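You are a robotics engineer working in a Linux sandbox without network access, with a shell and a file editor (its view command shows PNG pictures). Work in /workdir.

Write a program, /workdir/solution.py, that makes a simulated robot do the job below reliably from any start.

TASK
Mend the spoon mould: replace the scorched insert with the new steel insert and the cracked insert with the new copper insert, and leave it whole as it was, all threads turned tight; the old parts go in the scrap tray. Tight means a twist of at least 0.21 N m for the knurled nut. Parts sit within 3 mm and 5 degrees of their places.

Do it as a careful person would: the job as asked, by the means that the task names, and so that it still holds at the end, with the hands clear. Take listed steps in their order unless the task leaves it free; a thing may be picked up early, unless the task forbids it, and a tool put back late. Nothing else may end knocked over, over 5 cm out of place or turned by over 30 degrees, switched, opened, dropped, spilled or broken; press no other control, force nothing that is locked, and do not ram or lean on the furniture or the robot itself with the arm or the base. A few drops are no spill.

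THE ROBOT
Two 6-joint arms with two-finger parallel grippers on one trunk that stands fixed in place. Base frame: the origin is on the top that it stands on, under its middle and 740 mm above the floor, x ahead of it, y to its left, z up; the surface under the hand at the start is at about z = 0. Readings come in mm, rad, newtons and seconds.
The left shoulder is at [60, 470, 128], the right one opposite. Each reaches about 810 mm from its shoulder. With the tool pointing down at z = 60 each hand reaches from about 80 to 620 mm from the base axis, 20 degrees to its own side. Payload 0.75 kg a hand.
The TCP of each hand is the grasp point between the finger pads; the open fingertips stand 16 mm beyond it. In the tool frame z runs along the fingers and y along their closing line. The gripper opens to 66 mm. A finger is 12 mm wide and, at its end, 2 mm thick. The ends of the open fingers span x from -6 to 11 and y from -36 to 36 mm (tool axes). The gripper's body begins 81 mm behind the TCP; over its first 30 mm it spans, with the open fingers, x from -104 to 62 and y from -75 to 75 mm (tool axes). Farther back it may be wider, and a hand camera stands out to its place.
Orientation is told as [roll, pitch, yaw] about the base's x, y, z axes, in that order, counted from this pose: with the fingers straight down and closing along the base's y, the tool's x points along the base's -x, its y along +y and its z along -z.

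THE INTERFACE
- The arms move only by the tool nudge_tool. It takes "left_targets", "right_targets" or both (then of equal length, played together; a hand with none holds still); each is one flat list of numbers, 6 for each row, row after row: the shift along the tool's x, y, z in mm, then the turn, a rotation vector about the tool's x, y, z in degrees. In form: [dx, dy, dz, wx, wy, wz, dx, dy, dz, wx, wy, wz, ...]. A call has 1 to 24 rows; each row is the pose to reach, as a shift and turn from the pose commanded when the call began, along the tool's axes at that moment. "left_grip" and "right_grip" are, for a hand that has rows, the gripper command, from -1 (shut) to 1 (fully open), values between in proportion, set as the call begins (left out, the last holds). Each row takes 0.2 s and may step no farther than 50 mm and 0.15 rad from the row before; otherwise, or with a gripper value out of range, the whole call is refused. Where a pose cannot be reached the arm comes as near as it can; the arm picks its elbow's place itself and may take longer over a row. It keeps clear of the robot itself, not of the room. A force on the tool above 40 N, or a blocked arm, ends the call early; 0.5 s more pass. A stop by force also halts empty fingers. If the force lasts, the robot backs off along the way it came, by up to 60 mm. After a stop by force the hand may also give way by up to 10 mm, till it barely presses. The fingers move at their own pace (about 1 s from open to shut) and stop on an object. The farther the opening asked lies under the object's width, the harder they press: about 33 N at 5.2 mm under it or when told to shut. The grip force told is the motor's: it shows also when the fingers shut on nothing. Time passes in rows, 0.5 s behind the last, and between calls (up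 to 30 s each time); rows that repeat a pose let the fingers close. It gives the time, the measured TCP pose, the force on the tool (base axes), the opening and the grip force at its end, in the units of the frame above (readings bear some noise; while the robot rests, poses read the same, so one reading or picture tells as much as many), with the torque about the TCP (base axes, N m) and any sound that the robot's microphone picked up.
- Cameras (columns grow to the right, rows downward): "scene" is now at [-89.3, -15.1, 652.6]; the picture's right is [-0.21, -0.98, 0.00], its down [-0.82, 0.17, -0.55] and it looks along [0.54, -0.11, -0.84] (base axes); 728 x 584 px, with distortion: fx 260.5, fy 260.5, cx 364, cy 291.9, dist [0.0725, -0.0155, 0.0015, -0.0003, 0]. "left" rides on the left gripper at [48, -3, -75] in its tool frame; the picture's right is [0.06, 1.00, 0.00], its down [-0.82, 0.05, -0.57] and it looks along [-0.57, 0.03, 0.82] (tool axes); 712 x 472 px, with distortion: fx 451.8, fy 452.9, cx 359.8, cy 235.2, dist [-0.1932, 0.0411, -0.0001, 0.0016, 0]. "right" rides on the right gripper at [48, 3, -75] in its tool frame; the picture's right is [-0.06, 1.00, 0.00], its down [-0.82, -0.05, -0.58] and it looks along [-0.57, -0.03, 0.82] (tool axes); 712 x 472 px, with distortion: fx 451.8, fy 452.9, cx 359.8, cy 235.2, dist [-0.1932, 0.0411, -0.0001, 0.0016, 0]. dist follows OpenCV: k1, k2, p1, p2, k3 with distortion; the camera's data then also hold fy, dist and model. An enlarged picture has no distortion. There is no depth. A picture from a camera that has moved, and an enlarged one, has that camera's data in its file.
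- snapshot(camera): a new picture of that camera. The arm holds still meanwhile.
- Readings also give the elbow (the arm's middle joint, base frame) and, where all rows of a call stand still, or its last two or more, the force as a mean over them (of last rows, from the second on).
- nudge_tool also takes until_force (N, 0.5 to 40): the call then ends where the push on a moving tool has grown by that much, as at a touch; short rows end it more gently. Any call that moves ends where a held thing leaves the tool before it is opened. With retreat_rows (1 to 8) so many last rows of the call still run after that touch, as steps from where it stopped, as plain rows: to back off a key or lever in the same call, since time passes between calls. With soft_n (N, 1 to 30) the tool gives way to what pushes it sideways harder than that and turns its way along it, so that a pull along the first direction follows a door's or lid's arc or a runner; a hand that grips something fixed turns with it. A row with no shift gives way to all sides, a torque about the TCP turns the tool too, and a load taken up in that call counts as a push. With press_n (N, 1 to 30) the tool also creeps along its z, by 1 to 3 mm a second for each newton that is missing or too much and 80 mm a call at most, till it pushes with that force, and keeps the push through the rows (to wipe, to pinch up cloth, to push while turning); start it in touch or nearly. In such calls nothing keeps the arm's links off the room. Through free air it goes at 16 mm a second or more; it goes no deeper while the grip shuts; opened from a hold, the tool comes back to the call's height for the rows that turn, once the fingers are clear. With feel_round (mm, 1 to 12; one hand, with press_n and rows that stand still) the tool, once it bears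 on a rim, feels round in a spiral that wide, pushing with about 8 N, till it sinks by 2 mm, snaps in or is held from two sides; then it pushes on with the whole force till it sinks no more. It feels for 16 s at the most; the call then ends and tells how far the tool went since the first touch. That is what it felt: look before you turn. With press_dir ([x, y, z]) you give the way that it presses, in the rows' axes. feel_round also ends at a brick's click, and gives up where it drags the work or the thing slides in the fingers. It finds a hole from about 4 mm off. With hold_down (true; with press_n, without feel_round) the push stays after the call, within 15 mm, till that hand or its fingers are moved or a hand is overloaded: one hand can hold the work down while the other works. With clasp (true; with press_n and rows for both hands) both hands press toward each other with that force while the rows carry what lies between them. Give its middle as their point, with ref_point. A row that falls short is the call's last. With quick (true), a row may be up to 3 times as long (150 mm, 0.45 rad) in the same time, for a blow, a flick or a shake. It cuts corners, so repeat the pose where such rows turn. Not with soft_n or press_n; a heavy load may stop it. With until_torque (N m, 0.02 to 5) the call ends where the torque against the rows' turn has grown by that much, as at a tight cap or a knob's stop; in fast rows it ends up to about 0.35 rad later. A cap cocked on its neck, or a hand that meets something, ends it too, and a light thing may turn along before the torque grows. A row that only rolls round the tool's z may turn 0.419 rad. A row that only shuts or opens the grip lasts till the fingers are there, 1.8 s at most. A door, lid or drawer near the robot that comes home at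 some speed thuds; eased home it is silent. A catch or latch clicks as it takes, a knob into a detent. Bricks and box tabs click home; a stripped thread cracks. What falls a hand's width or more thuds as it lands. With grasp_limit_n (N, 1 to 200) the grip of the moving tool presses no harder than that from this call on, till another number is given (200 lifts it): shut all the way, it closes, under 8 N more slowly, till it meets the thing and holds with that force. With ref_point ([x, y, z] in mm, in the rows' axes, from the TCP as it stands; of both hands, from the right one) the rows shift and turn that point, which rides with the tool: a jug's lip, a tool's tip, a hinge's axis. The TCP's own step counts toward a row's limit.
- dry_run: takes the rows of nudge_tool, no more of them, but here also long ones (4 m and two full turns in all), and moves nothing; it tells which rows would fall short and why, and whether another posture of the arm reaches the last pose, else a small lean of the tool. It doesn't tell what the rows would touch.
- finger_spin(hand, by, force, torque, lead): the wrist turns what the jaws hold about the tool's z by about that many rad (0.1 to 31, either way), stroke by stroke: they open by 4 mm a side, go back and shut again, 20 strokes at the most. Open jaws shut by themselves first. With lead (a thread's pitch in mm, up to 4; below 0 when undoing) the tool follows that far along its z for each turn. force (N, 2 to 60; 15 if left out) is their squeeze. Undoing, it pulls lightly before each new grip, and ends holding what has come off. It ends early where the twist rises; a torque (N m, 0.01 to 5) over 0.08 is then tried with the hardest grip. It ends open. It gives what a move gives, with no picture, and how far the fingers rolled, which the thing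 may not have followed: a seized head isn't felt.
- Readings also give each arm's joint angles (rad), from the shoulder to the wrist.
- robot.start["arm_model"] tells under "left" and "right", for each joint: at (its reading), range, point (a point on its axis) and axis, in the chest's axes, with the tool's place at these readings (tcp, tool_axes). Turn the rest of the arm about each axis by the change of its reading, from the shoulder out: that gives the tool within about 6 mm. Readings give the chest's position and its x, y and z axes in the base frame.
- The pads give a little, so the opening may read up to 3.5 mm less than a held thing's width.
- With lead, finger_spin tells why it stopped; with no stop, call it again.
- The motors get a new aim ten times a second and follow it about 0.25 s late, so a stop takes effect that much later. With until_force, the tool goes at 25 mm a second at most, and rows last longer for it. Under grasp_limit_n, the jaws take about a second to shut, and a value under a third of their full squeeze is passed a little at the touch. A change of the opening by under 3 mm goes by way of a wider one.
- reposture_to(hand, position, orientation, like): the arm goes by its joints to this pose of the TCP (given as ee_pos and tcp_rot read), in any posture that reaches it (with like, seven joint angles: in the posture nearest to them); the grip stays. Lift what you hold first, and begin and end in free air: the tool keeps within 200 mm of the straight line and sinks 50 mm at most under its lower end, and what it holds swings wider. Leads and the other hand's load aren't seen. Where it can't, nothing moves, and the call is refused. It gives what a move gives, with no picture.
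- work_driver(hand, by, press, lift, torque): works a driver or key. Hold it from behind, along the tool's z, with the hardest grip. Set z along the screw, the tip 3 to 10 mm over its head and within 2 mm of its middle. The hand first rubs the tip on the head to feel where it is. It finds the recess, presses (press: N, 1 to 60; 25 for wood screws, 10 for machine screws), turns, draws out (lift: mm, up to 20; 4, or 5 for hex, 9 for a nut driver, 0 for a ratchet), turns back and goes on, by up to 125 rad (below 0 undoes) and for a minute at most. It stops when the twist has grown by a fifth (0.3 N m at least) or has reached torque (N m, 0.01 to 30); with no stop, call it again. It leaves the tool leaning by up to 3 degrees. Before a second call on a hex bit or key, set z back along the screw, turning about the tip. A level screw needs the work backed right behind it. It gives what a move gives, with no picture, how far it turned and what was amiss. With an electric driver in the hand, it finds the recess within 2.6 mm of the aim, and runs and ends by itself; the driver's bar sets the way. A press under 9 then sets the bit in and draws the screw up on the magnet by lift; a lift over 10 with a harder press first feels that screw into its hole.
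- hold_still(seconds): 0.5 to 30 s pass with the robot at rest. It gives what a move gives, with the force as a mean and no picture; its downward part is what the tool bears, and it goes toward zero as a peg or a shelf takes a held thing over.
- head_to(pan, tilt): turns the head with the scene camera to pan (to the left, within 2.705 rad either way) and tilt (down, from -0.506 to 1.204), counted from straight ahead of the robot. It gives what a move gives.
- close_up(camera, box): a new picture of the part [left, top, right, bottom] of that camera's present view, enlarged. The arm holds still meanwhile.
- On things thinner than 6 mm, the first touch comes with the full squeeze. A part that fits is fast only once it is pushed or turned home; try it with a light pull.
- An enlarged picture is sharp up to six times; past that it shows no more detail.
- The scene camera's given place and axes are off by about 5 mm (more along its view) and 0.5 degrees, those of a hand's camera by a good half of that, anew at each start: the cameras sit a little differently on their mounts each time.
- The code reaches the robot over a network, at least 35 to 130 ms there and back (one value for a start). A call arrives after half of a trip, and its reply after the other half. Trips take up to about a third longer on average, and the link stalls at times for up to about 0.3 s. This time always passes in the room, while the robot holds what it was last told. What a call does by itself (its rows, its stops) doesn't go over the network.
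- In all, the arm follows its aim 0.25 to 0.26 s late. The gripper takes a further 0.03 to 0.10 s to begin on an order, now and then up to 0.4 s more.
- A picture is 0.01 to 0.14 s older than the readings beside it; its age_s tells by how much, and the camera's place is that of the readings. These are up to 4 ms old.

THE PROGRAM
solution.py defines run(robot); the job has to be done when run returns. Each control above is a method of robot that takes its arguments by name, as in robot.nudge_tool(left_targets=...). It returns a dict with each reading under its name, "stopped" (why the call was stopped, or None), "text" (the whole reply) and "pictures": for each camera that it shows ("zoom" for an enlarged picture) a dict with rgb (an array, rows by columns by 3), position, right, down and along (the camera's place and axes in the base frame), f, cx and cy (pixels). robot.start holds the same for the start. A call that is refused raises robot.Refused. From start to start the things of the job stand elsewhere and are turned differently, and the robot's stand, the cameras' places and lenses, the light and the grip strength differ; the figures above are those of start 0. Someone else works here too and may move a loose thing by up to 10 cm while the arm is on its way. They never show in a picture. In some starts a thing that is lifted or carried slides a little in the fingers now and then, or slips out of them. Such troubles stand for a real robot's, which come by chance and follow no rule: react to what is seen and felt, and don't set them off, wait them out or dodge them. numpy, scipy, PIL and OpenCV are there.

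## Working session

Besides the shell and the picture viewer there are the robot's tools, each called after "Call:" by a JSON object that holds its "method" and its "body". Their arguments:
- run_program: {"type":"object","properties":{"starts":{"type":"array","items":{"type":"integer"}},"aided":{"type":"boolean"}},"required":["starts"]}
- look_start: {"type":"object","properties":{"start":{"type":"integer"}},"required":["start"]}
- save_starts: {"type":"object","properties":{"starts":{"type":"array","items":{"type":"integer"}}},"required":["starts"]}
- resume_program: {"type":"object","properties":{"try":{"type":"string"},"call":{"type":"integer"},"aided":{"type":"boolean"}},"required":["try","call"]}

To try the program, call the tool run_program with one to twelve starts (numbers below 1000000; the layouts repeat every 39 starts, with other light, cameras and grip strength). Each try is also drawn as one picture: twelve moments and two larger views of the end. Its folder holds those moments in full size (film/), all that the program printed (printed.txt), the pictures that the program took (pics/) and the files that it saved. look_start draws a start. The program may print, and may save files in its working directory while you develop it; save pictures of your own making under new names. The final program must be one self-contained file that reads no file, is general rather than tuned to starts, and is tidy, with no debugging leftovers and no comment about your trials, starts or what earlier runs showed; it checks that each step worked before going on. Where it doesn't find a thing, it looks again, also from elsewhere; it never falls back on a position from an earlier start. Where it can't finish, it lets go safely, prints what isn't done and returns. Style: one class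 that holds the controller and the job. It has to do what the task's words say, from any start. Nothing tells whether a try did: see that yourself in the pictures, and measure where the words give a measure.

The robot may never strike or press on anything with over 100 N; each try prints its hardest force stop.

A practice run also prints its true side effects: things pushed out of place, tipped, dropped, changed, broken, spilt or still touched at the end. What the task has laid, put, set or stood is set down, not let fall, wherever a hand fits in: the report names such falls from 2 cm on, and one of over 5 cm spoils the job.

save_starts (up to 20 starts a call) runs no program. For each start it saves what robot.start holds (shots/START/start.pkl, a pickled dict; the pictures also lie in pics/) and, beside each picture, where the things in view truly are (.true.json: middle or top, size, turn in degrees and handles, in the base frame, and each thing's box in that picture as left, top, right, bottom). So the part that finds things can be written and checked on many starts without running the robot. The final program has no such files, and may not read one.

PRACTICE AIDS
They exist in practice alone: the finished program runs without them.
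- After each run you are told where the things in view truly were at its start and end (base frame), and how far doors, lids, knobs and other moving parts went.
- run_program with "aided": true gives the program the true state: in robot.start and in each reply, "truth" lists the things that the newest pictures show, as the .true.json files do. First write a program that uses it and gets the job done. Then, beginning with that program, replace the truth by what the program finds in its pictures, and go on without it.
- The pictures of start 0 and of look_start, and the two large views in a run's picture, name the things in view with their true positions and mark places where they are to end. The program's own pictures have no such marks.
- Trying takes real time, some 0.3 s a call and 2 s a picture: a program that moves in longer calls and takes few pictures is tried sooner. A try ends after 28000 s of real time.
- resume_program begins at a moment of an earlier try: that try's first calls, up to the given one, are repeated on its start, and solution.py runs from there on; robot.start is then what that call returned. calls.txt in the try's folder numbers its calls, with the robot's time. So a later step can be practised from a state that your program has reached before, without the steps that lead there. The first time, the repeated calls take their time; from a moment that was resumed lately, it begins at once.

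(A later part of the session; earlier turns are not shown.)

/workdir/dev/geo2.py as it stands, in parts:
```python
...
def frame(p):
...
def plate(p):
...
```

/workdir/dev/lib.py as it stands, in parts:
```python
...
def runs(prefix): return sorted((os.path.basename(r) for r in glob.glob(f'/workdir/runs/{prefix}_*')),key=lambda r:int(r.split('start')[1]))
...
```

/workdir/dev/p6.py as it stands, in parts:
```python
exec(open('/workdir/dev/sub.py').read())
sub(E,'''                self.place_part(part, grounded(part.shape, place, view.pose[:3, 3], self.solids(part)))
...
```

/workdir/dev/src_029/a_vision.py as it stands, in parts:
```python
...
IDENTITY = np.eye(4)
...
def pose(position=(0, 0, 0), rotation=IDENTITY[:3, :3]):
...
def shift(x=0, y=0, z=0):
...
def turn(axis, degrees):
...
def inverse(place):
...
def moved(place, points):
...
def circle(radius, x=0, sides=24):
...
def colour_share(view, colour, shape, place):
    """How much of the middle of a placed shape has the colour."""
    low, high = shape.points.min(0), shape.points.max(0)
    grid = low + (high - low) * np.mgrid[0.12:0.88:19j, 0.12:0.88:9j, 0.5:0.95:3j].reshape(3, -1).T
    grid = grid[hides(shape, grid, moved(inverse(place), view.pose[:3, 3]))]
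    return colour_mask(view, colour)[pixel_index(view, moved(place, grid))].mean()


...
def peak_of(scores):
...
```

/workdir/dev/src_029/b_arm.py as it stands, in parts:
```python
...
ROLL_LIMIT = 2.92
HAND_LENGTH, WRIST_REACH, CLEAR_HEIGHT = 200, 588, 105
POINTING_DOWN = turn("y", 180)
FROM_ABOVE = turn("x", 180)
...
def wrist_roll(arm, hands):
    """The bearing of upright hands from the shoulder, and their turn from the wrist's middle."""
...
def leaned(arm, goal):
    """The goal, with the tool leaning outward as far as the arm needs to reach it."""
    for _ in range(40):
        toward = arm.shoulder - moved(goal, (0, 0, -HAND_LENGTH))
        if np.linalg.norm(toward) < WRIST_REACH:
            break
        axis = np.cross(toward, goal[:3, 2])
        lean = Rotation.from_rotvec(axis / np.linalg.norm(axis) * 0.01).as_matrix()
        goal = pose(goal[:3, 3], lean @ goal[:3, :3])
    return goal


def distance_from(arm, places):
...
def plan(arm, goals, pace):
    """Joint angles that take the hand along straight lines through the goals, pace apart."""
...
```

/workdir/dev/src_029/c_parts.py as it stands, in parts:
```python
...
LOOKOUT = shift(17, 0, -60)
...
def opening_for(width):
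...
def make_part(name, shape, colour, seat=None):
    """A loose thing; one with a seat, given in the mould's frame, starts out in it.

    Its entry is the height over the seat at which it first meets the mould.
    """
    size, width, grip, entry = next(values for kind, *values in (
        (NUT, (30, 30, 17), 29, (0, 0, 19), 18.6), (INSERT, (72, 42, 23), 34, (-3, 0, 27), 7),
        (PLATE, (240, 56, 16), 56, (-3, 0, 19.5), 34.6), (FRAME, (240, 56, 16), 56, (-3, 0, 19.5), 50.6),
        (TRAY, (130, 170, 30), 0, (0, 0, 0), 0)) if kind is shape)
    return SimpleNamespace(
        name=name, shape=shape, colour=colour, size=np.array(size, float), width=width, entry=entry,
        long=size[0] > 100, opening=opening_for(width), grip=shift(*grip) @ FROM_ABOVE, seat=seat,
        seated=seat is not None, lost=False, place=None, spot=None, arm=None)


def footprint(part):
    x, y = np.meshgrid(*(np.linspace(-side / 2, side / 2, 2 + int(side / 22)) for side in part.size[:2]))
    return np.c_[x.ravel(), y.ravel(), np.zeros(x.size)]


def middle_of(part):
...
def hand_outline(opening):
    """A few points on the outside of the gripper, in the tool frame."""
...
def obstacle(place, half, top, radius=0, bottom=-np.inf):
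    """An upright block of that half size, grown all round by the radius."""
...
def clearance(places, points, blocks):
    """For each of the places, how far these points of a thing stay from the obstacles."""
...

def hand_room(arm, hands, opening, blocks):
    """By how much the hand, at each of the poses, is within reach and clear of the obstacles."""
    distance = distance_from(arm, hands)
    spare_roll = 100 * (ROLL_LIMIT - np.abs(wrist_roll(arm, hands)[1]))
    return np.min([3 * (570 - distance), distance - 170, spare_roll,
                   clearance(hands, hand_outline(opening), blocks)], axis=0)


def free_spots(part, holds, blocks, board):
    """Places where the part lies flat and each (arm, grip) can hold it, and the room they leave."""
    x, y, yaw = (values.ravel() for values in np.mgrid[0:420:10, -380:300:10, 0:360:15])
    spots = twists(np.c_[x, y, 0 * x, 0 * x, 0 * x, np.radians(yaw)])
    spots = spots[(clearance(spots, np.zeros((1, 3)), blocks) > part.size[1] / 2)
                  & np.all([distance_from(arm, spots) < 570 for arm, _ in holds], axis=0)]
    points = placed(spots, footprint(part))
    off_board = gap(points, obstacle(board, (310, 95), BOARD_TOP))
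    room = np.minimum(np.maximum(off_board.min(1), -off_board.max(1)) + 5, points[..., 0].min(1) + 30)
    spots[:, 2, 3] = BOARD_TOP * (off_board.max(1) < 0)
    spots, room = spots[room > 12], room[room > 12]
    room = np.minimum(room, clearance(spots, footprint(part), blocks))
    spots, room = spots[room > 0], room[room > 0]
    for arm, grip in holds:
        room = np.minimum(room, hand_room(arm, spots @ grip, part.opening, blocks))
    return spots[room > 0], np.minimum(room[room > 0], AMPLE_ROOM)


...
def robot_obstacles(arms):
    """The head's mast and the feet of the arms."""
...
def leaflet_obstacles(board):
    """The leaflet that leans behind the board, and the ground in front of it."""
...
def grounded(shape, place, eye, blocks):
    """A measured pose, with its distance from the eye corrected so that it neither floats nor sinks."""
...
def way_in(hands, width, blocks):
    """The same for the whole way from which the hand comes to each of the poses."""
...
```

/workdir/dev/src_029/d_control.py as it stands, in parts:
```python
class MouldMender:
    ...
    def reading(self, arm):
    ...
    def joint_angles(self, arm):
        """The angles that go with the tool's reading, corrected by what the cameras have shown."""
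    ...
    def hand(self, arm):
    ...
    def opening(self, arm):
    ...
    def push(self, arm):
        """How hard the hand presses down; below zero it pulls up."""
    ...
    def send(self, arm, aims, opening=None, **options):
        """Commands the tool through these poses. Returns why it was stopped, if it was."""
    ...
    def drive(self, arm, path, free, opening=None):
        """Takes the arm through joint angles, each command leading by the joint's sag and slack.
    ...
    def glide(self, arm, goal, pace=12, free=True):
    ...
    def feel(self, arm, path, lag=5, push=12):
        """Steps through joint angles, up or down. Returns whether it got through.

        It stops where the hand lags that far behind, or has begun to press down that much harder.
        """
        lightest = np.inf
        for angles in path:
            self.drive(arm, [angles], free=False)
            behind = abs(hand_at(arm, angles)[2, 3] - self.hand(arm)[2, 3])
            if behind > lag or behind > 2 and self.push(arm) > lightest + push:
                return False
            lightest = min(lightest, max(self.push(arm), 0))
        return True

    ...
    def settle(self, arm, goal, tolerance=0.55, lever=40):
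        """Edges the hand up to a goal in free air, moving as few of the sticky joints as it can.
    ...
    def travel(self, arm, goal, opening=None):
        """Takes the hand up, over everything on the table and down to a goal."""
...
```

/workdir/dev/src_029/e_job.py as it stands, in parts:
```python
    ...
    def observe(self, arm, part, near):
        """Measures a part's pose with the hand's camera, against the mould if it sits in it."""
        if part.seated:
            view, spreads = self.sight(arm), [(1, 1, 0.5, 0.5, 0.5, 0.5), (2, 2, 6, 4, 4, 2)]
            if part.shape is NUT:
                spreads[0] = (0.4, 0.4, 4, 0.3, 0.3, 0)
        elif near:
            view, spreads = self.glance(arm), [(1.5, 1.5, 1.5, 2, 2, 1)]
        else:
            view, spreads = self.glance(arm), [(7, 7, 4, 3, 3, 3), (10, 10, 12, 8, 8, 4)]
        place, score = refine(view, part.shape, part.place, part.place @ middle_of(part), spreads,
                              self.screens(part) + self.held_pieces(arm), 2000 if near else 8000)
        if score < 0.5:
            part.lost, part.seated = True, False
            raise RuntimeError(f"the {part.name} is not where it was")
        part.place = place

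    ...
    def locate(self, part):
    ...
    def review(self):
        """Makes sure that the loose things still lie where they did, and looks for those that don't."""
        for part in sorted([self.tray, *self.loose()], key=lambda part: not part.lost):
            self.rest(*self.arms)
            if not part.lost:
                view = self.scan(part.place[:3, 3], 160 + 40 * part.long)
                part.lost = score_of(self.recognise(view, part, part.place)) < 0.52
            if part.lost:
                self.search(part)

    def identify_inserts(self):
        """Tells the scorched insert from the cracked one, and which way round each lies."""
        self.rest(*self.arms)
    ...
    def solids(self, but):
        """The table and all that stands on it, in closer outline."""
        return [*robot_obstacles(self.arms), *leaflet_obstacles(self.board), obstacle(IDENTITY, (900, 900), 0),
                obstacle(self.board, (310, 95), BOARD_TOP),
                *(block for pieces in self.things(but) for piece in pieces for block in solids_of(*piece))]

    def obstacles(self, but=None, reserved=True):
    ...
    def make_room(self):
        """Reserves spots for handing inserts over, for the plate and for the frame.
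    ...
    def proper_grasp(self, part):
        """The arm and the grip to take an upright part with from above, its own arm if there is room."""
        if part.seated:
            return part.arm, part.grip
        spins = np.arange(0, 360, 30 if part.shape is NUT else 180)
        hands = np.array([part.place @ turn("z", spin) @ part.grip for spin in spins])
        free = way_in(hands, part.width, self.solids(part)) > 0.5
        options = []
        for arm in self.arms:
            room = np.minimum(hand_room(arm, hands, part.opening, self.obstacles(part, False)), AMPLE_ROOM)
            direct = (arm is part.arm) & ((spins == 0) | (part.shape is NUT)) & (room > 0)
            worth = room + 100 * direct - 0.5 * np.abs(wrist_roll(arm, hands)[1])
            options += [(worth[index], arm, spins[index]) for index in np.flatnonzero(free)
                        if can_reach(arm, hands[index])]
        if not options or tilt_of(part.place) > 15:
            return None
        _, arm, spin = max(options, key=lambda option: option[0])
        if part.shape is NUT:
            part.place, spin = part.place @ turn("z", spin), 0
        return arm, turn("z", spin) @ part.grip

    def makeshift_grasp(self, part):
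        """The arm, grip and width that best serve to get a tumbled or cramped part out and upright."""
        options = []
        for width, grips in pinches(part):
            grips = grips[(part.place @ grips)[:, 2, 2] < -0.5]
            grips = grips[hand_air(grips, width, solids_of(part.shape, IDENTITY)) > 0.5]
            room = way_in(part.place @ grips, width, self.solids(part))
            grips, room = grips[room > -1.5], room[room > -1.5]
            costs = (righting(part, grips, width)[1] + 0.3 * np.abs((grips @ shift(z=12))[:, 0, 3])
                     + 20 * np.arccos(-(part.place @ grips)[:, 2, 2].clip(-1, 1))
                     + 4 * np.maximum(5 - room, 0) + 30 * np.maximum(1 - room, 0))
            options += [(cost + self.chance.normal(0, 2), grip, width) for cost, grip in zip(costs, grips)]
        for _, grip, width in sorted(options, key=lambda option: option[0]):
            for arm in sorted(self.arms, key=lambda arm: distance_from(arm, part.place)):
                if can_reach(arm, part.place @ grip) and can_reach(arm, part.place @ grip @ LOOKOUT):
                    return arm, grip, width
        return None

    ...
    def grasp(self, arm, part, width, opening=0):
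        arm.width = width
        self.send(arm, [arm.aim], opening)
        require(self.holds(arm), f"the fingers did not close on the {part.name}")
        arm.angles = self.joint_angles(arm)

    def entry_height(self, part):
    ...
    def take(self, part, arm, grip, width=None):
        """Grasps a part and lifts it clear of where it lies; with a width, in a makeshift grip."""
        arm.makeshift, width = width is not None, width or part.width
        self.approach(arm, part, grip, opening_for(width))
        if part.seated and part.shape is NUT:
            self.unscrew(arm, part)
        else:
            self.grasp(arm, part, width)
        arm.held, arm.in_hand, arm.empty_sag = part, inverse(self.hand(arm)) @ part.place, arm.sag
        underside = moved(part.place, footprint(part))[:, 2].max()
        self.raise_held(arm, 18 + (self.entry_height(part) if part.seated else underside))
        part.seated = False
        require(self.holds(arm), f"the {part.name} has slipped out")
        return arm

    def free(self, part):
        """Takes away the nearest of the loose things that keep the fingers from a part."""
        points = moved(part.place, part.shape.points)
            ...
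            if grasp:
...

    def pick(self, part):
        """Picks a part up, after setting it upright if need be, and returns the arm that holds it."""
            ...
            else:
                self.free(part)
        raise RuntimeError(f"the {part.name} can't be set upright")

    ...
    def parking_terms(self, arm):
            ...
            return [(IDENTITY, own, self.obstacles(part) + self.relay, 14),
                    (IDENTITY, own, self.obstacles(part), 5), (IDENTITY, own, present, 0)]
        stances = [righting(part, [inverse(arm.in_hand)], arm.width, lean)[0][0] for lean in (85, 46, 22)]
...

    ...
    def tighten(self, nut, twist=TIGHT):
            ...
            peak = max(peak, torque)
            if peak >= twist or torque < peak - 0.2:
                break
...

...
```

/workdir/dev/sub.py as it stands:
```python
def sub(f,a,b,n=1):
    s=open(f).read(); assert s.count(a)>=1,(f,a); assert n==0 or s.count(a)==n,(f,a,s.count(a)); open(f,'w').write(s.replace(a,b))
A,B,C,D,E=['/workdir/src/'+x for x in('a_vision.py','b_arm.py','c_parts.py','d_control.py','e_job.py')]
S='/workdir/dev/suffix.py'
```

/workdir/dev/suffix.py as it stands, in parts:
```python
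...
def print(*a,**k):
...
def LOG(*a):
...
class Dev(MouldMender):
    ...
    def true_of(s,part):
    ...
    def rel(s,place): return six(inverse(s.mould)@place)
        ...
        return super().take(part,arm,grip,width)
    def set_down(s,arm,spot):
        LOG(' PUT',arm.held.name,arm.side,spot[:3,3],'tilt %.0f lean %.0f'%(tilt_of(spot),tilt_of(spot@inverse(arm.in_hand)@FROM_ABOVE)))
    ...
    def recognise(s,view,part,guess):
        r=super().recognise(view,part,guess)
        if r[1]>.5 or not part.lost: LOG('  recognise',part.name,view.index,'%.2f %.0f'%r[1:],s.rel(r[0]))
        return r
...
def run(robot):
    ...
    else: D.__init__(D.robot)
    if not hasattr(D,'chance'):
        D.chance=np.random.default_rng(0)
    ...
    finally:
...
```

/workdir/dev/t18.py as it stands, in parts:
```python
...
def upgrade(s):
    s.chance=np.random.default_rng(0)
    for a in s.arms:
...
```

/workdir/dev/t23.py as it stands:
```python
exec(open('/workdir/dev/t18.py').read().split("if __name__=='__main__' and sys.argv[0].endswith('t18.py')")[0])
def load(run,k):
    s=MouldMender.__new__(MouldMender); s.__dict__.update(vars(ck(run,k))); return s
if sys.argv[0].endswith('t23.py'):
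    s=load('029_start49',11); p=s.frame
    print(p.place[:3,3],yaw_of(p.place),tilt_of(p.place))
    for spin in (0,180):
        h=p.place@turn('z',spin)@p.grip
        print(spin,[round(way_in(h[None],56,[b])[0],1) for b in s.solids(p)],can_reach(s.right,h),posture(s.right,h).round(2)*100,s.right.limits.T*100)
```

```bash
cd /workdir; cat > dev/p7.py <<'EOF'
exec(open('/workdir/dev/sub.py').read())
sub(A,'0.5:0.95:3j','0.1:0.95:4j')
# heavy parts: less stretch
sub(B,'''    """The goal, with the tool leaning outward as far as the arm needs to reach it."""
    for _ in range(40):
        toward = arm.shoulder - moved(goal, (0, 0, -HAND_LENGTH))
        if np.linalg.norm(toward) < WRIST_REACH:
''','''    """The goal, with the tool leaning outward as far as the arm needs to reach it.

    A heavy load shortens the reach: in a stretched arm, friction reads as a large force.
    """
    reach = LADEN_REACH if arm.held and arm.held.long else WRIST_REACH
    for _ in range(40):
        toward = arm.shoulder - moved(goal, (0, 0, -HAND_LENGTH))
        if np.linalg.norm(toward) < reach:
''')
sub(B,'HAND_LENGTH, WRIST_REACH, CLEAR_HEIGHT = 200, 588, 105','HAND_LENGTH, WRIST_REACH, LADEN_REACH, CLEAR_HEIGHT = 200, 588, 562, 105')
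sub(C,'''def hand_room(arm, hands, opening, blocks):
    """By how much the hand, at each of the poses, is within reach and clear of the obstacles."""
    distance = distance_from(arm, hands)
    spare_roll = 100 * (ROLL_LIMIT - np.abs(wrist_roll(arm, hands)[1]))
    return np.min([3 * (570 - distance), distance - 170, spare_roll,
                   clearance(hands, hand_outline(opening), blocks)], axis=0)
''','''def hand_room(arm, hands, part, blocks):
    """By how much the hand, at each of these poses on a part, is within reach and clear of obstacles."""
    distance = distance_from(arm, hands)
    spare_roll = 100 * (ROLL_LIMIT - np.abs(wrist_roll(arm, hands)[1]))
    return np.min([3 * (part.reach - distance), distance - 170, spare_roll,
                   clearance(hands, hand_outline(part.opening), blocks)], axis=0)
''')
sub(C,'distance_from(arm, spots) < 570','distance_from(arm, spots) < part.reach')
sub(C,'hand_room(arm, spots @ grip, part.opening, blocks)','hand_room(arm, spots @ grip, part, blocks)')
sub(C,'''        long=size[0] > 100, opening=opening_for(width), grip=shift(*grip) @ FROM_ABOVE, seat=seat,
        seated=seat is not None, lost=False, place=None, spot=None, arm=None)
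''','''        long=size[0] > 100, reach=535 if size[0] > 100 else 570, opening=opening_for(width),
        grip=shift(*grip) @ FROM_ABOVE, seat=seat, seated=seat is not None, lost=False, place=None,
        spot=None, arm=None)
''')
sub(C,'''    x, y = np.meshgrid(*(np.linspace(-side / 2, side / 2, 2 + int(side / 22)) for side in part.size[:2]))
    return np.c_[x.ravel(), y.ravel(), np.zeros(x.size)]
''','''    """Points round the underside of a part and along its middle."""
    x, y = (np.linspace(-side / 2, side / 2, 2 + int(side / 11)) for side in part.size[:2])
    return np.array([*((i, j, 0) for i in x for j in y[[0, -1]]), *((i, 0, 0) for i in x[2:-2:2]),
                     *((i, j, 0) for i in x[[0, -1]] for j in y[1:-1])])
''')
sub(D,'''            if behind > lag or behind > 2 and self.push(arm) > lightest + push:
''','''            if behind > lag or self.push(arm) > (min(lightest + push, 20) if behind > 2 else 20):
''')
sub(E,'if score < 0.5:','if score < 0.44:')
sub(E,'''        return [*robot_obstacles(self.arms), *leaflet_obstacles(self.board), obstacle(IDENTITY, (900, 900), 0),
''','''        return [*robot_obstacles(self.arms), obstacle(IDENTITY, (900, 900), 0),
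''')
sub(E,'hand_room(arm, hands, part.opening, self.obstacles(part, False))','hand_room(arm, hands, part, self.obstacles(part, False))')
sub(E,'np.flatnonzero(free)\n','np.flatnonzero(free | (room > 0))\n')
sub(E,'''            room = way_in(part.place @ grips, width, self.solids(part))
            grips, room = grips[room > -1.5], room[room > -1.5]
''','''            room = way_in(part.place @ grips, width, self.solids(part) + leaflet_obstacles(self.board))
            grips, room = grips[room > 1], room[room > 1]
''')
sub(E,' + 4 * np.maximum(5 - room, 0) + 30 * np.maximum(1 - room, 0))',' + 4 * np.maximum(5 - room, 0))')
sub(E,'''        arm.width = width
        self.send(arm, [arm.aim], opening)
''','''        arm.width = width
        self.send(arm, [arm.aim], opening)
        if arm.makeshift:
            arm.width = max(width, self.opening(arm))
''')
sub(E,'''        arm.held, arm.in_hand, arm.empty_sag = part, inverse(self.hand(arm)) @ part.place, arm.sag
''','''        arm.held, arm.in_hand, arm.empty_sag = part, inverse(self.hand(arm)) @ part.place, arm.sag
        arm.in_hand[1, 3] = inverse(grip)[1, 3]
''')
s=open(E).read(); a=s.index('    def free(self, part):'); b=s.index('    def pick(self, part):')
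open(E,'w').write(s[:a]+'''    def drag(self, part):
        """Puts the shut fingertips on a part that is too cramped to grasp, and pulls it into the open."""
        solids, pulls = self.solids(part), np.array([shift(*pull) for pull in circle(35, sides=16)])
        pull = pulls[np.argmax(clearance(pulls @ part.place, footprint(part) + [0, 0, 14], solids)), :3, 3]
        over = shift(z=14) @ pose((part.place @ middle_of(part))[:3, 3] + [0, 0, part.size[2]])
        hands = np.array([over @ turn("z", yaw) @ FROM_ABOVE for yaw in range(0, 360, 30)])
        rooms = [hand_room(arm, hands, part, solids) - 0.02 * distance_from(arm, hands) for arm in self.arms]
        side, index = peak_of(np.array(rooms))
        arm, grip = self.arms[side], inverse(part.place) @ hands[index]
        self.travel(arm, hands[index] @ LOOKOUT, 66)
        self.observe(arm, part, near=False)
        self.drive(arm, plan(arm, [part.place @ grip @ shift(z=-15)], 6), True, opening=0)
        self.settle(arm, part.place @ grip @ shift(z=-15), 1.5)
        self.feel(arm, plan(arm, [part.place @ grip @ shift(z=30)], 3), push=8)
        part.lost = True
        self.send(arm, [shift(*pull * share) @ arm.aim for share in np.linspace(0, 1, 12)], press_n=8)
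        arm.aim, arm.angles, arm.anchored = self.reading(arm), self.joint_angles(arm), False
        self.glide(arm, shift(z=50) @ self.hand(arm), free=False)

'''+s[b:])
sub(E,'self.free(part)','self.drag(part)')
sub(E,'''            if part.lost:
                self.locate(part)
            grasp =''','''            if part.lost:
                self.locate(part)
            if not part.seated:
                part.place = grounded(part.shape, part.place, part.place[:3, 3] + [0, 0, 1], self.solids(part))
            grasp =''')
sub(E,'''(IDENTITY, own, self.obstacles(part), 5), (IDENTITY, own, present, 0)]''','''(IDENTITY, own, self.obstacles(part), 5), (IDENTITY, own, present, 3),
                    (IDENTITY, [], present, 3)]''')
sub(E,'if peak >= twist or torque < peak - 0.2:','if peak >= twist or peak > max(0.7 * twist, torque + 0.2):')
sub(S,'''    if not hasattr(D,'chance'):''','''    for p in (D.tray,*D.parts): p.reach=535 if p.long else 570
    if not hasattr(D,'chance'):''')
sub(S,'''    def set_down(s,arm,spot):''','''    def drag(s,part):
        LOG(' DRAG',part.name,s.rel(part.place),s.true_of(part)); return super().drag(part)
    def set_down(s,arm,spot):''')
sub(S,"if r[1]>.5 or not part.lost: LOG(","if r[1]>.5 and r[2]>0 and view.index!=getattr(s,'_v',0) or not part.lost: s._v=view.index; LOG(")
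EOF
python dev/p7.py; sed -i 's/^    s.chance=np.random.default_rng(0)/    s.chance=np.random.default_rng(0)\n    for p in (s.tray,*s.parts): p.reach=535 if p.long else 570/' dev/t18.py
cat > dev/t25.py <<'EOF'
exec(open('/workdir/dev/t23.py').read().split("if sys.argv[0].endswith('t23.py')")[0])
for run in runs('023')+runs('025')+runs('029'):
    s=load(run,1); upgrade(s); out=[]
    for p in (s.steel,s.copper):
        g=s.proper_grasp(p)
        if g: h=(p.place@g[1])[None]; out.append('%s%s r%.0f a%.0f'%(g[0].side[0],'' if np.allclose(g[1],p.grip) else "'",hand_room(g[0],h,p,s.obstacles(p,False))[0],way_in(h,p.width,s.solids(p))[0]))
        else: out.append('NONE %s'%p.place[:2,3])
    s.park=lambda a:out.append('MOVE'); s.pick=lambda p:None
    t=time.time(); s.make_room()
    print(run[:3],run[9:],*out,'|',s.plate.spot[:2,3],s.frame.spot[:2,3],s.relay[0].place[:2,3] if s.relay else None,'%.0fs'%(time.time()-t),flush=True)
EOF
python dev/t25.py 2>&1 | sed 's/  */ /g'
```

```text
Traceback (most recent call last):
 File "/workdir/dev/t25.py", line 3, in <module>
 s=load(run,1); upgrade(s); out=[]
 ~~~~~~~^^^
 File "<string>", line 4, in upgrade
AttributeError: 'types.SimpleNamespace' object has no attribute 'long'
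```

```bash
cd /workdir; sed -i "s/runs('023')+runs('025')+runs('029')/runs('025')+runs('029')/" dev/t25.py; python dev/t25.py 2>&1 | sed 's/  */ /g'
```

```text
025 4 l' r48 a9 r' r45 a12 MOVE | [ 20. -210.] [ 110. -110.] [140. 80.] 2s
025 6 l' r13 a9 l r47 a9 | [ 140. -150.] [ 40. -210.] [140. 80.] 3s
025 7 l r16 a6 r r12 a6 | [ 120. -110.] [ 30. -210.] [150. 80.] 2s
025 8 l r110 a9 l' r59 a12 | [ 160. -240.] [ 60. -200.] [140. 80.] 2s
025 11 l' r42 a6 r r40 a9 | [ 140. -170.] [ 40. -210.] [130. 80.] 2s
025 12 l r27 a9 l r20 a12 | [ 150. -130.] [ 60. -210.] [150. 60.] 2s
025 13 l r123 a9 l r18 a9 | [ 170. -110.] [ 80. -200.] [150. 80.] 3s
025 14 r r51 a10 l r65 a9 | [ 50. -210.] [ 170. -260.] [110. -90.] 2s
025 15 l' r39 a10 l r23 a10 | [ 150. -130.] [ 60. -210.] [150. 80.] 2s
025 16 l' r9 a-13 l r31 a8 | [ 150. -210.] [ 50. -210.] [130. 80.] 2s
025 17 l r3 a1 l r-54 a8 | [ 110. -120.] [ 20. -210.] [100. 90.] 1s
025 19 r r66 a11 l' r-8 a8 MOVE | [ 160. -110.] [ 70. -200.] [150. 80.] 3s
029 39 l r-43 a25 l' r36 a11 | [ 150. -170.] [ 50. -210.] [140. 20.] 2s
029 40 l r40 a9 r r4 a8 | [ 150. -110.] [ 60. -200.] [150. 80.] 2s
029 41 r r0 a-8 l r47 a10 | [ 20. -200.] [ 120. -250.] [120. -80.] 1s
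029 42 r r67 a12 l r62 a11 | [ 20. -230.] [ 110. -110.] [150. 80.] 2s
029 44 l' r114 a11 l' r-1 a10 | [ 140. -140.] [ 40. -210.] [130. 80.] 2s
029 46 l r16 a11 r r10 a6 | [ 110. -110.] [ 20. -210.] [150. 80.] 1s
029 48 l' r68 a9 l' r5 a11 | [ 150. -110.] [ 60. -200.] [150. 80.] 2s
029 49 r r21 a12 r r9 a5 | [ 120. -160.] [ 30. -210.] [150. 80.] 2s
029 52 l r118 a11 l r20 a11 | [ 170. -110.] [ 80. -200.] [150. 80.] 3s
029 54 l' r37 a10 l r26 a11 | [ 150. -140.] [ 60. -220.] [140. 80.] 2s
029 57 r r23 a-5 l' r52 a11 | [ 110. -250.] [ 30. -190.] [120. -80.] 1s
029 58 r r71 a11 l' r-5 a10 MOVE | [ 160. -110.] [ 70. -200.] [150. 80.] 3s
```

```bash
cd /workdir; ls; ls dev runs | head -120; wc -l src/*.py
```

```text
dev
m.png
pics
runs
shots
solution.py
src
start0
dev:
base.py
build.py
cases.py
ck.py
collect.py
drop.py
e24.py
ex.py
fing.py
g0.png
g1.png
g2.png
g3.png
geo.py
geo2.py
id1.py
id2.py
id3.py
id4.py
id5.py
jl.py
kin.py
lay.py
leaf.png
lib.py
m.png
m1.png
mk.sh
mont.py
o0.png
o1.png
o2.png
o4.png
o6.png
obs.py
ov.png
p0.png
p1.png
p1.py
p2.py
p3.py
p4.py
p5.py
p6.py
p7.py
pecks.py
right.py
show.py
slides.py
spy.py
src_023
src_025
src_029
stair.py
stats.py
sub.py
suffix.py
t1.py
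t10.py
t11.py
t12.py
t13.py
t14.py
t15.py
t16.py
t17.py
t18.py
t19.py
t2.py
t20.py
t21.py
t22.py
t23.py
t24.py
t25.py
t3.py
t4.py
t5.py
t6.py
t7.py
t8.py
t9.py
top.py
vis0.py
vis1.py

runs:
001_start0
003_start0
004_start6
005_start6
006_start6
007_start6
008_start6
009_start6
010_start2
010_start6
011_start0
012_start0
013_start0
014_start1
014_start10
014_start13
014_start17
014_start19
014_start2
014_start3
014_start4
014_start5
014_start7
014_start8
014_start9
015_start19
015_start6
016_start17
016_start19
016_start2
016_start3
016_start6
  564 src/a_vision.py
  167 src/b_arm.py
  277 src/c_parts.py
  215 src/d_control.py
  733 src/e_job.py
 1956 total
```

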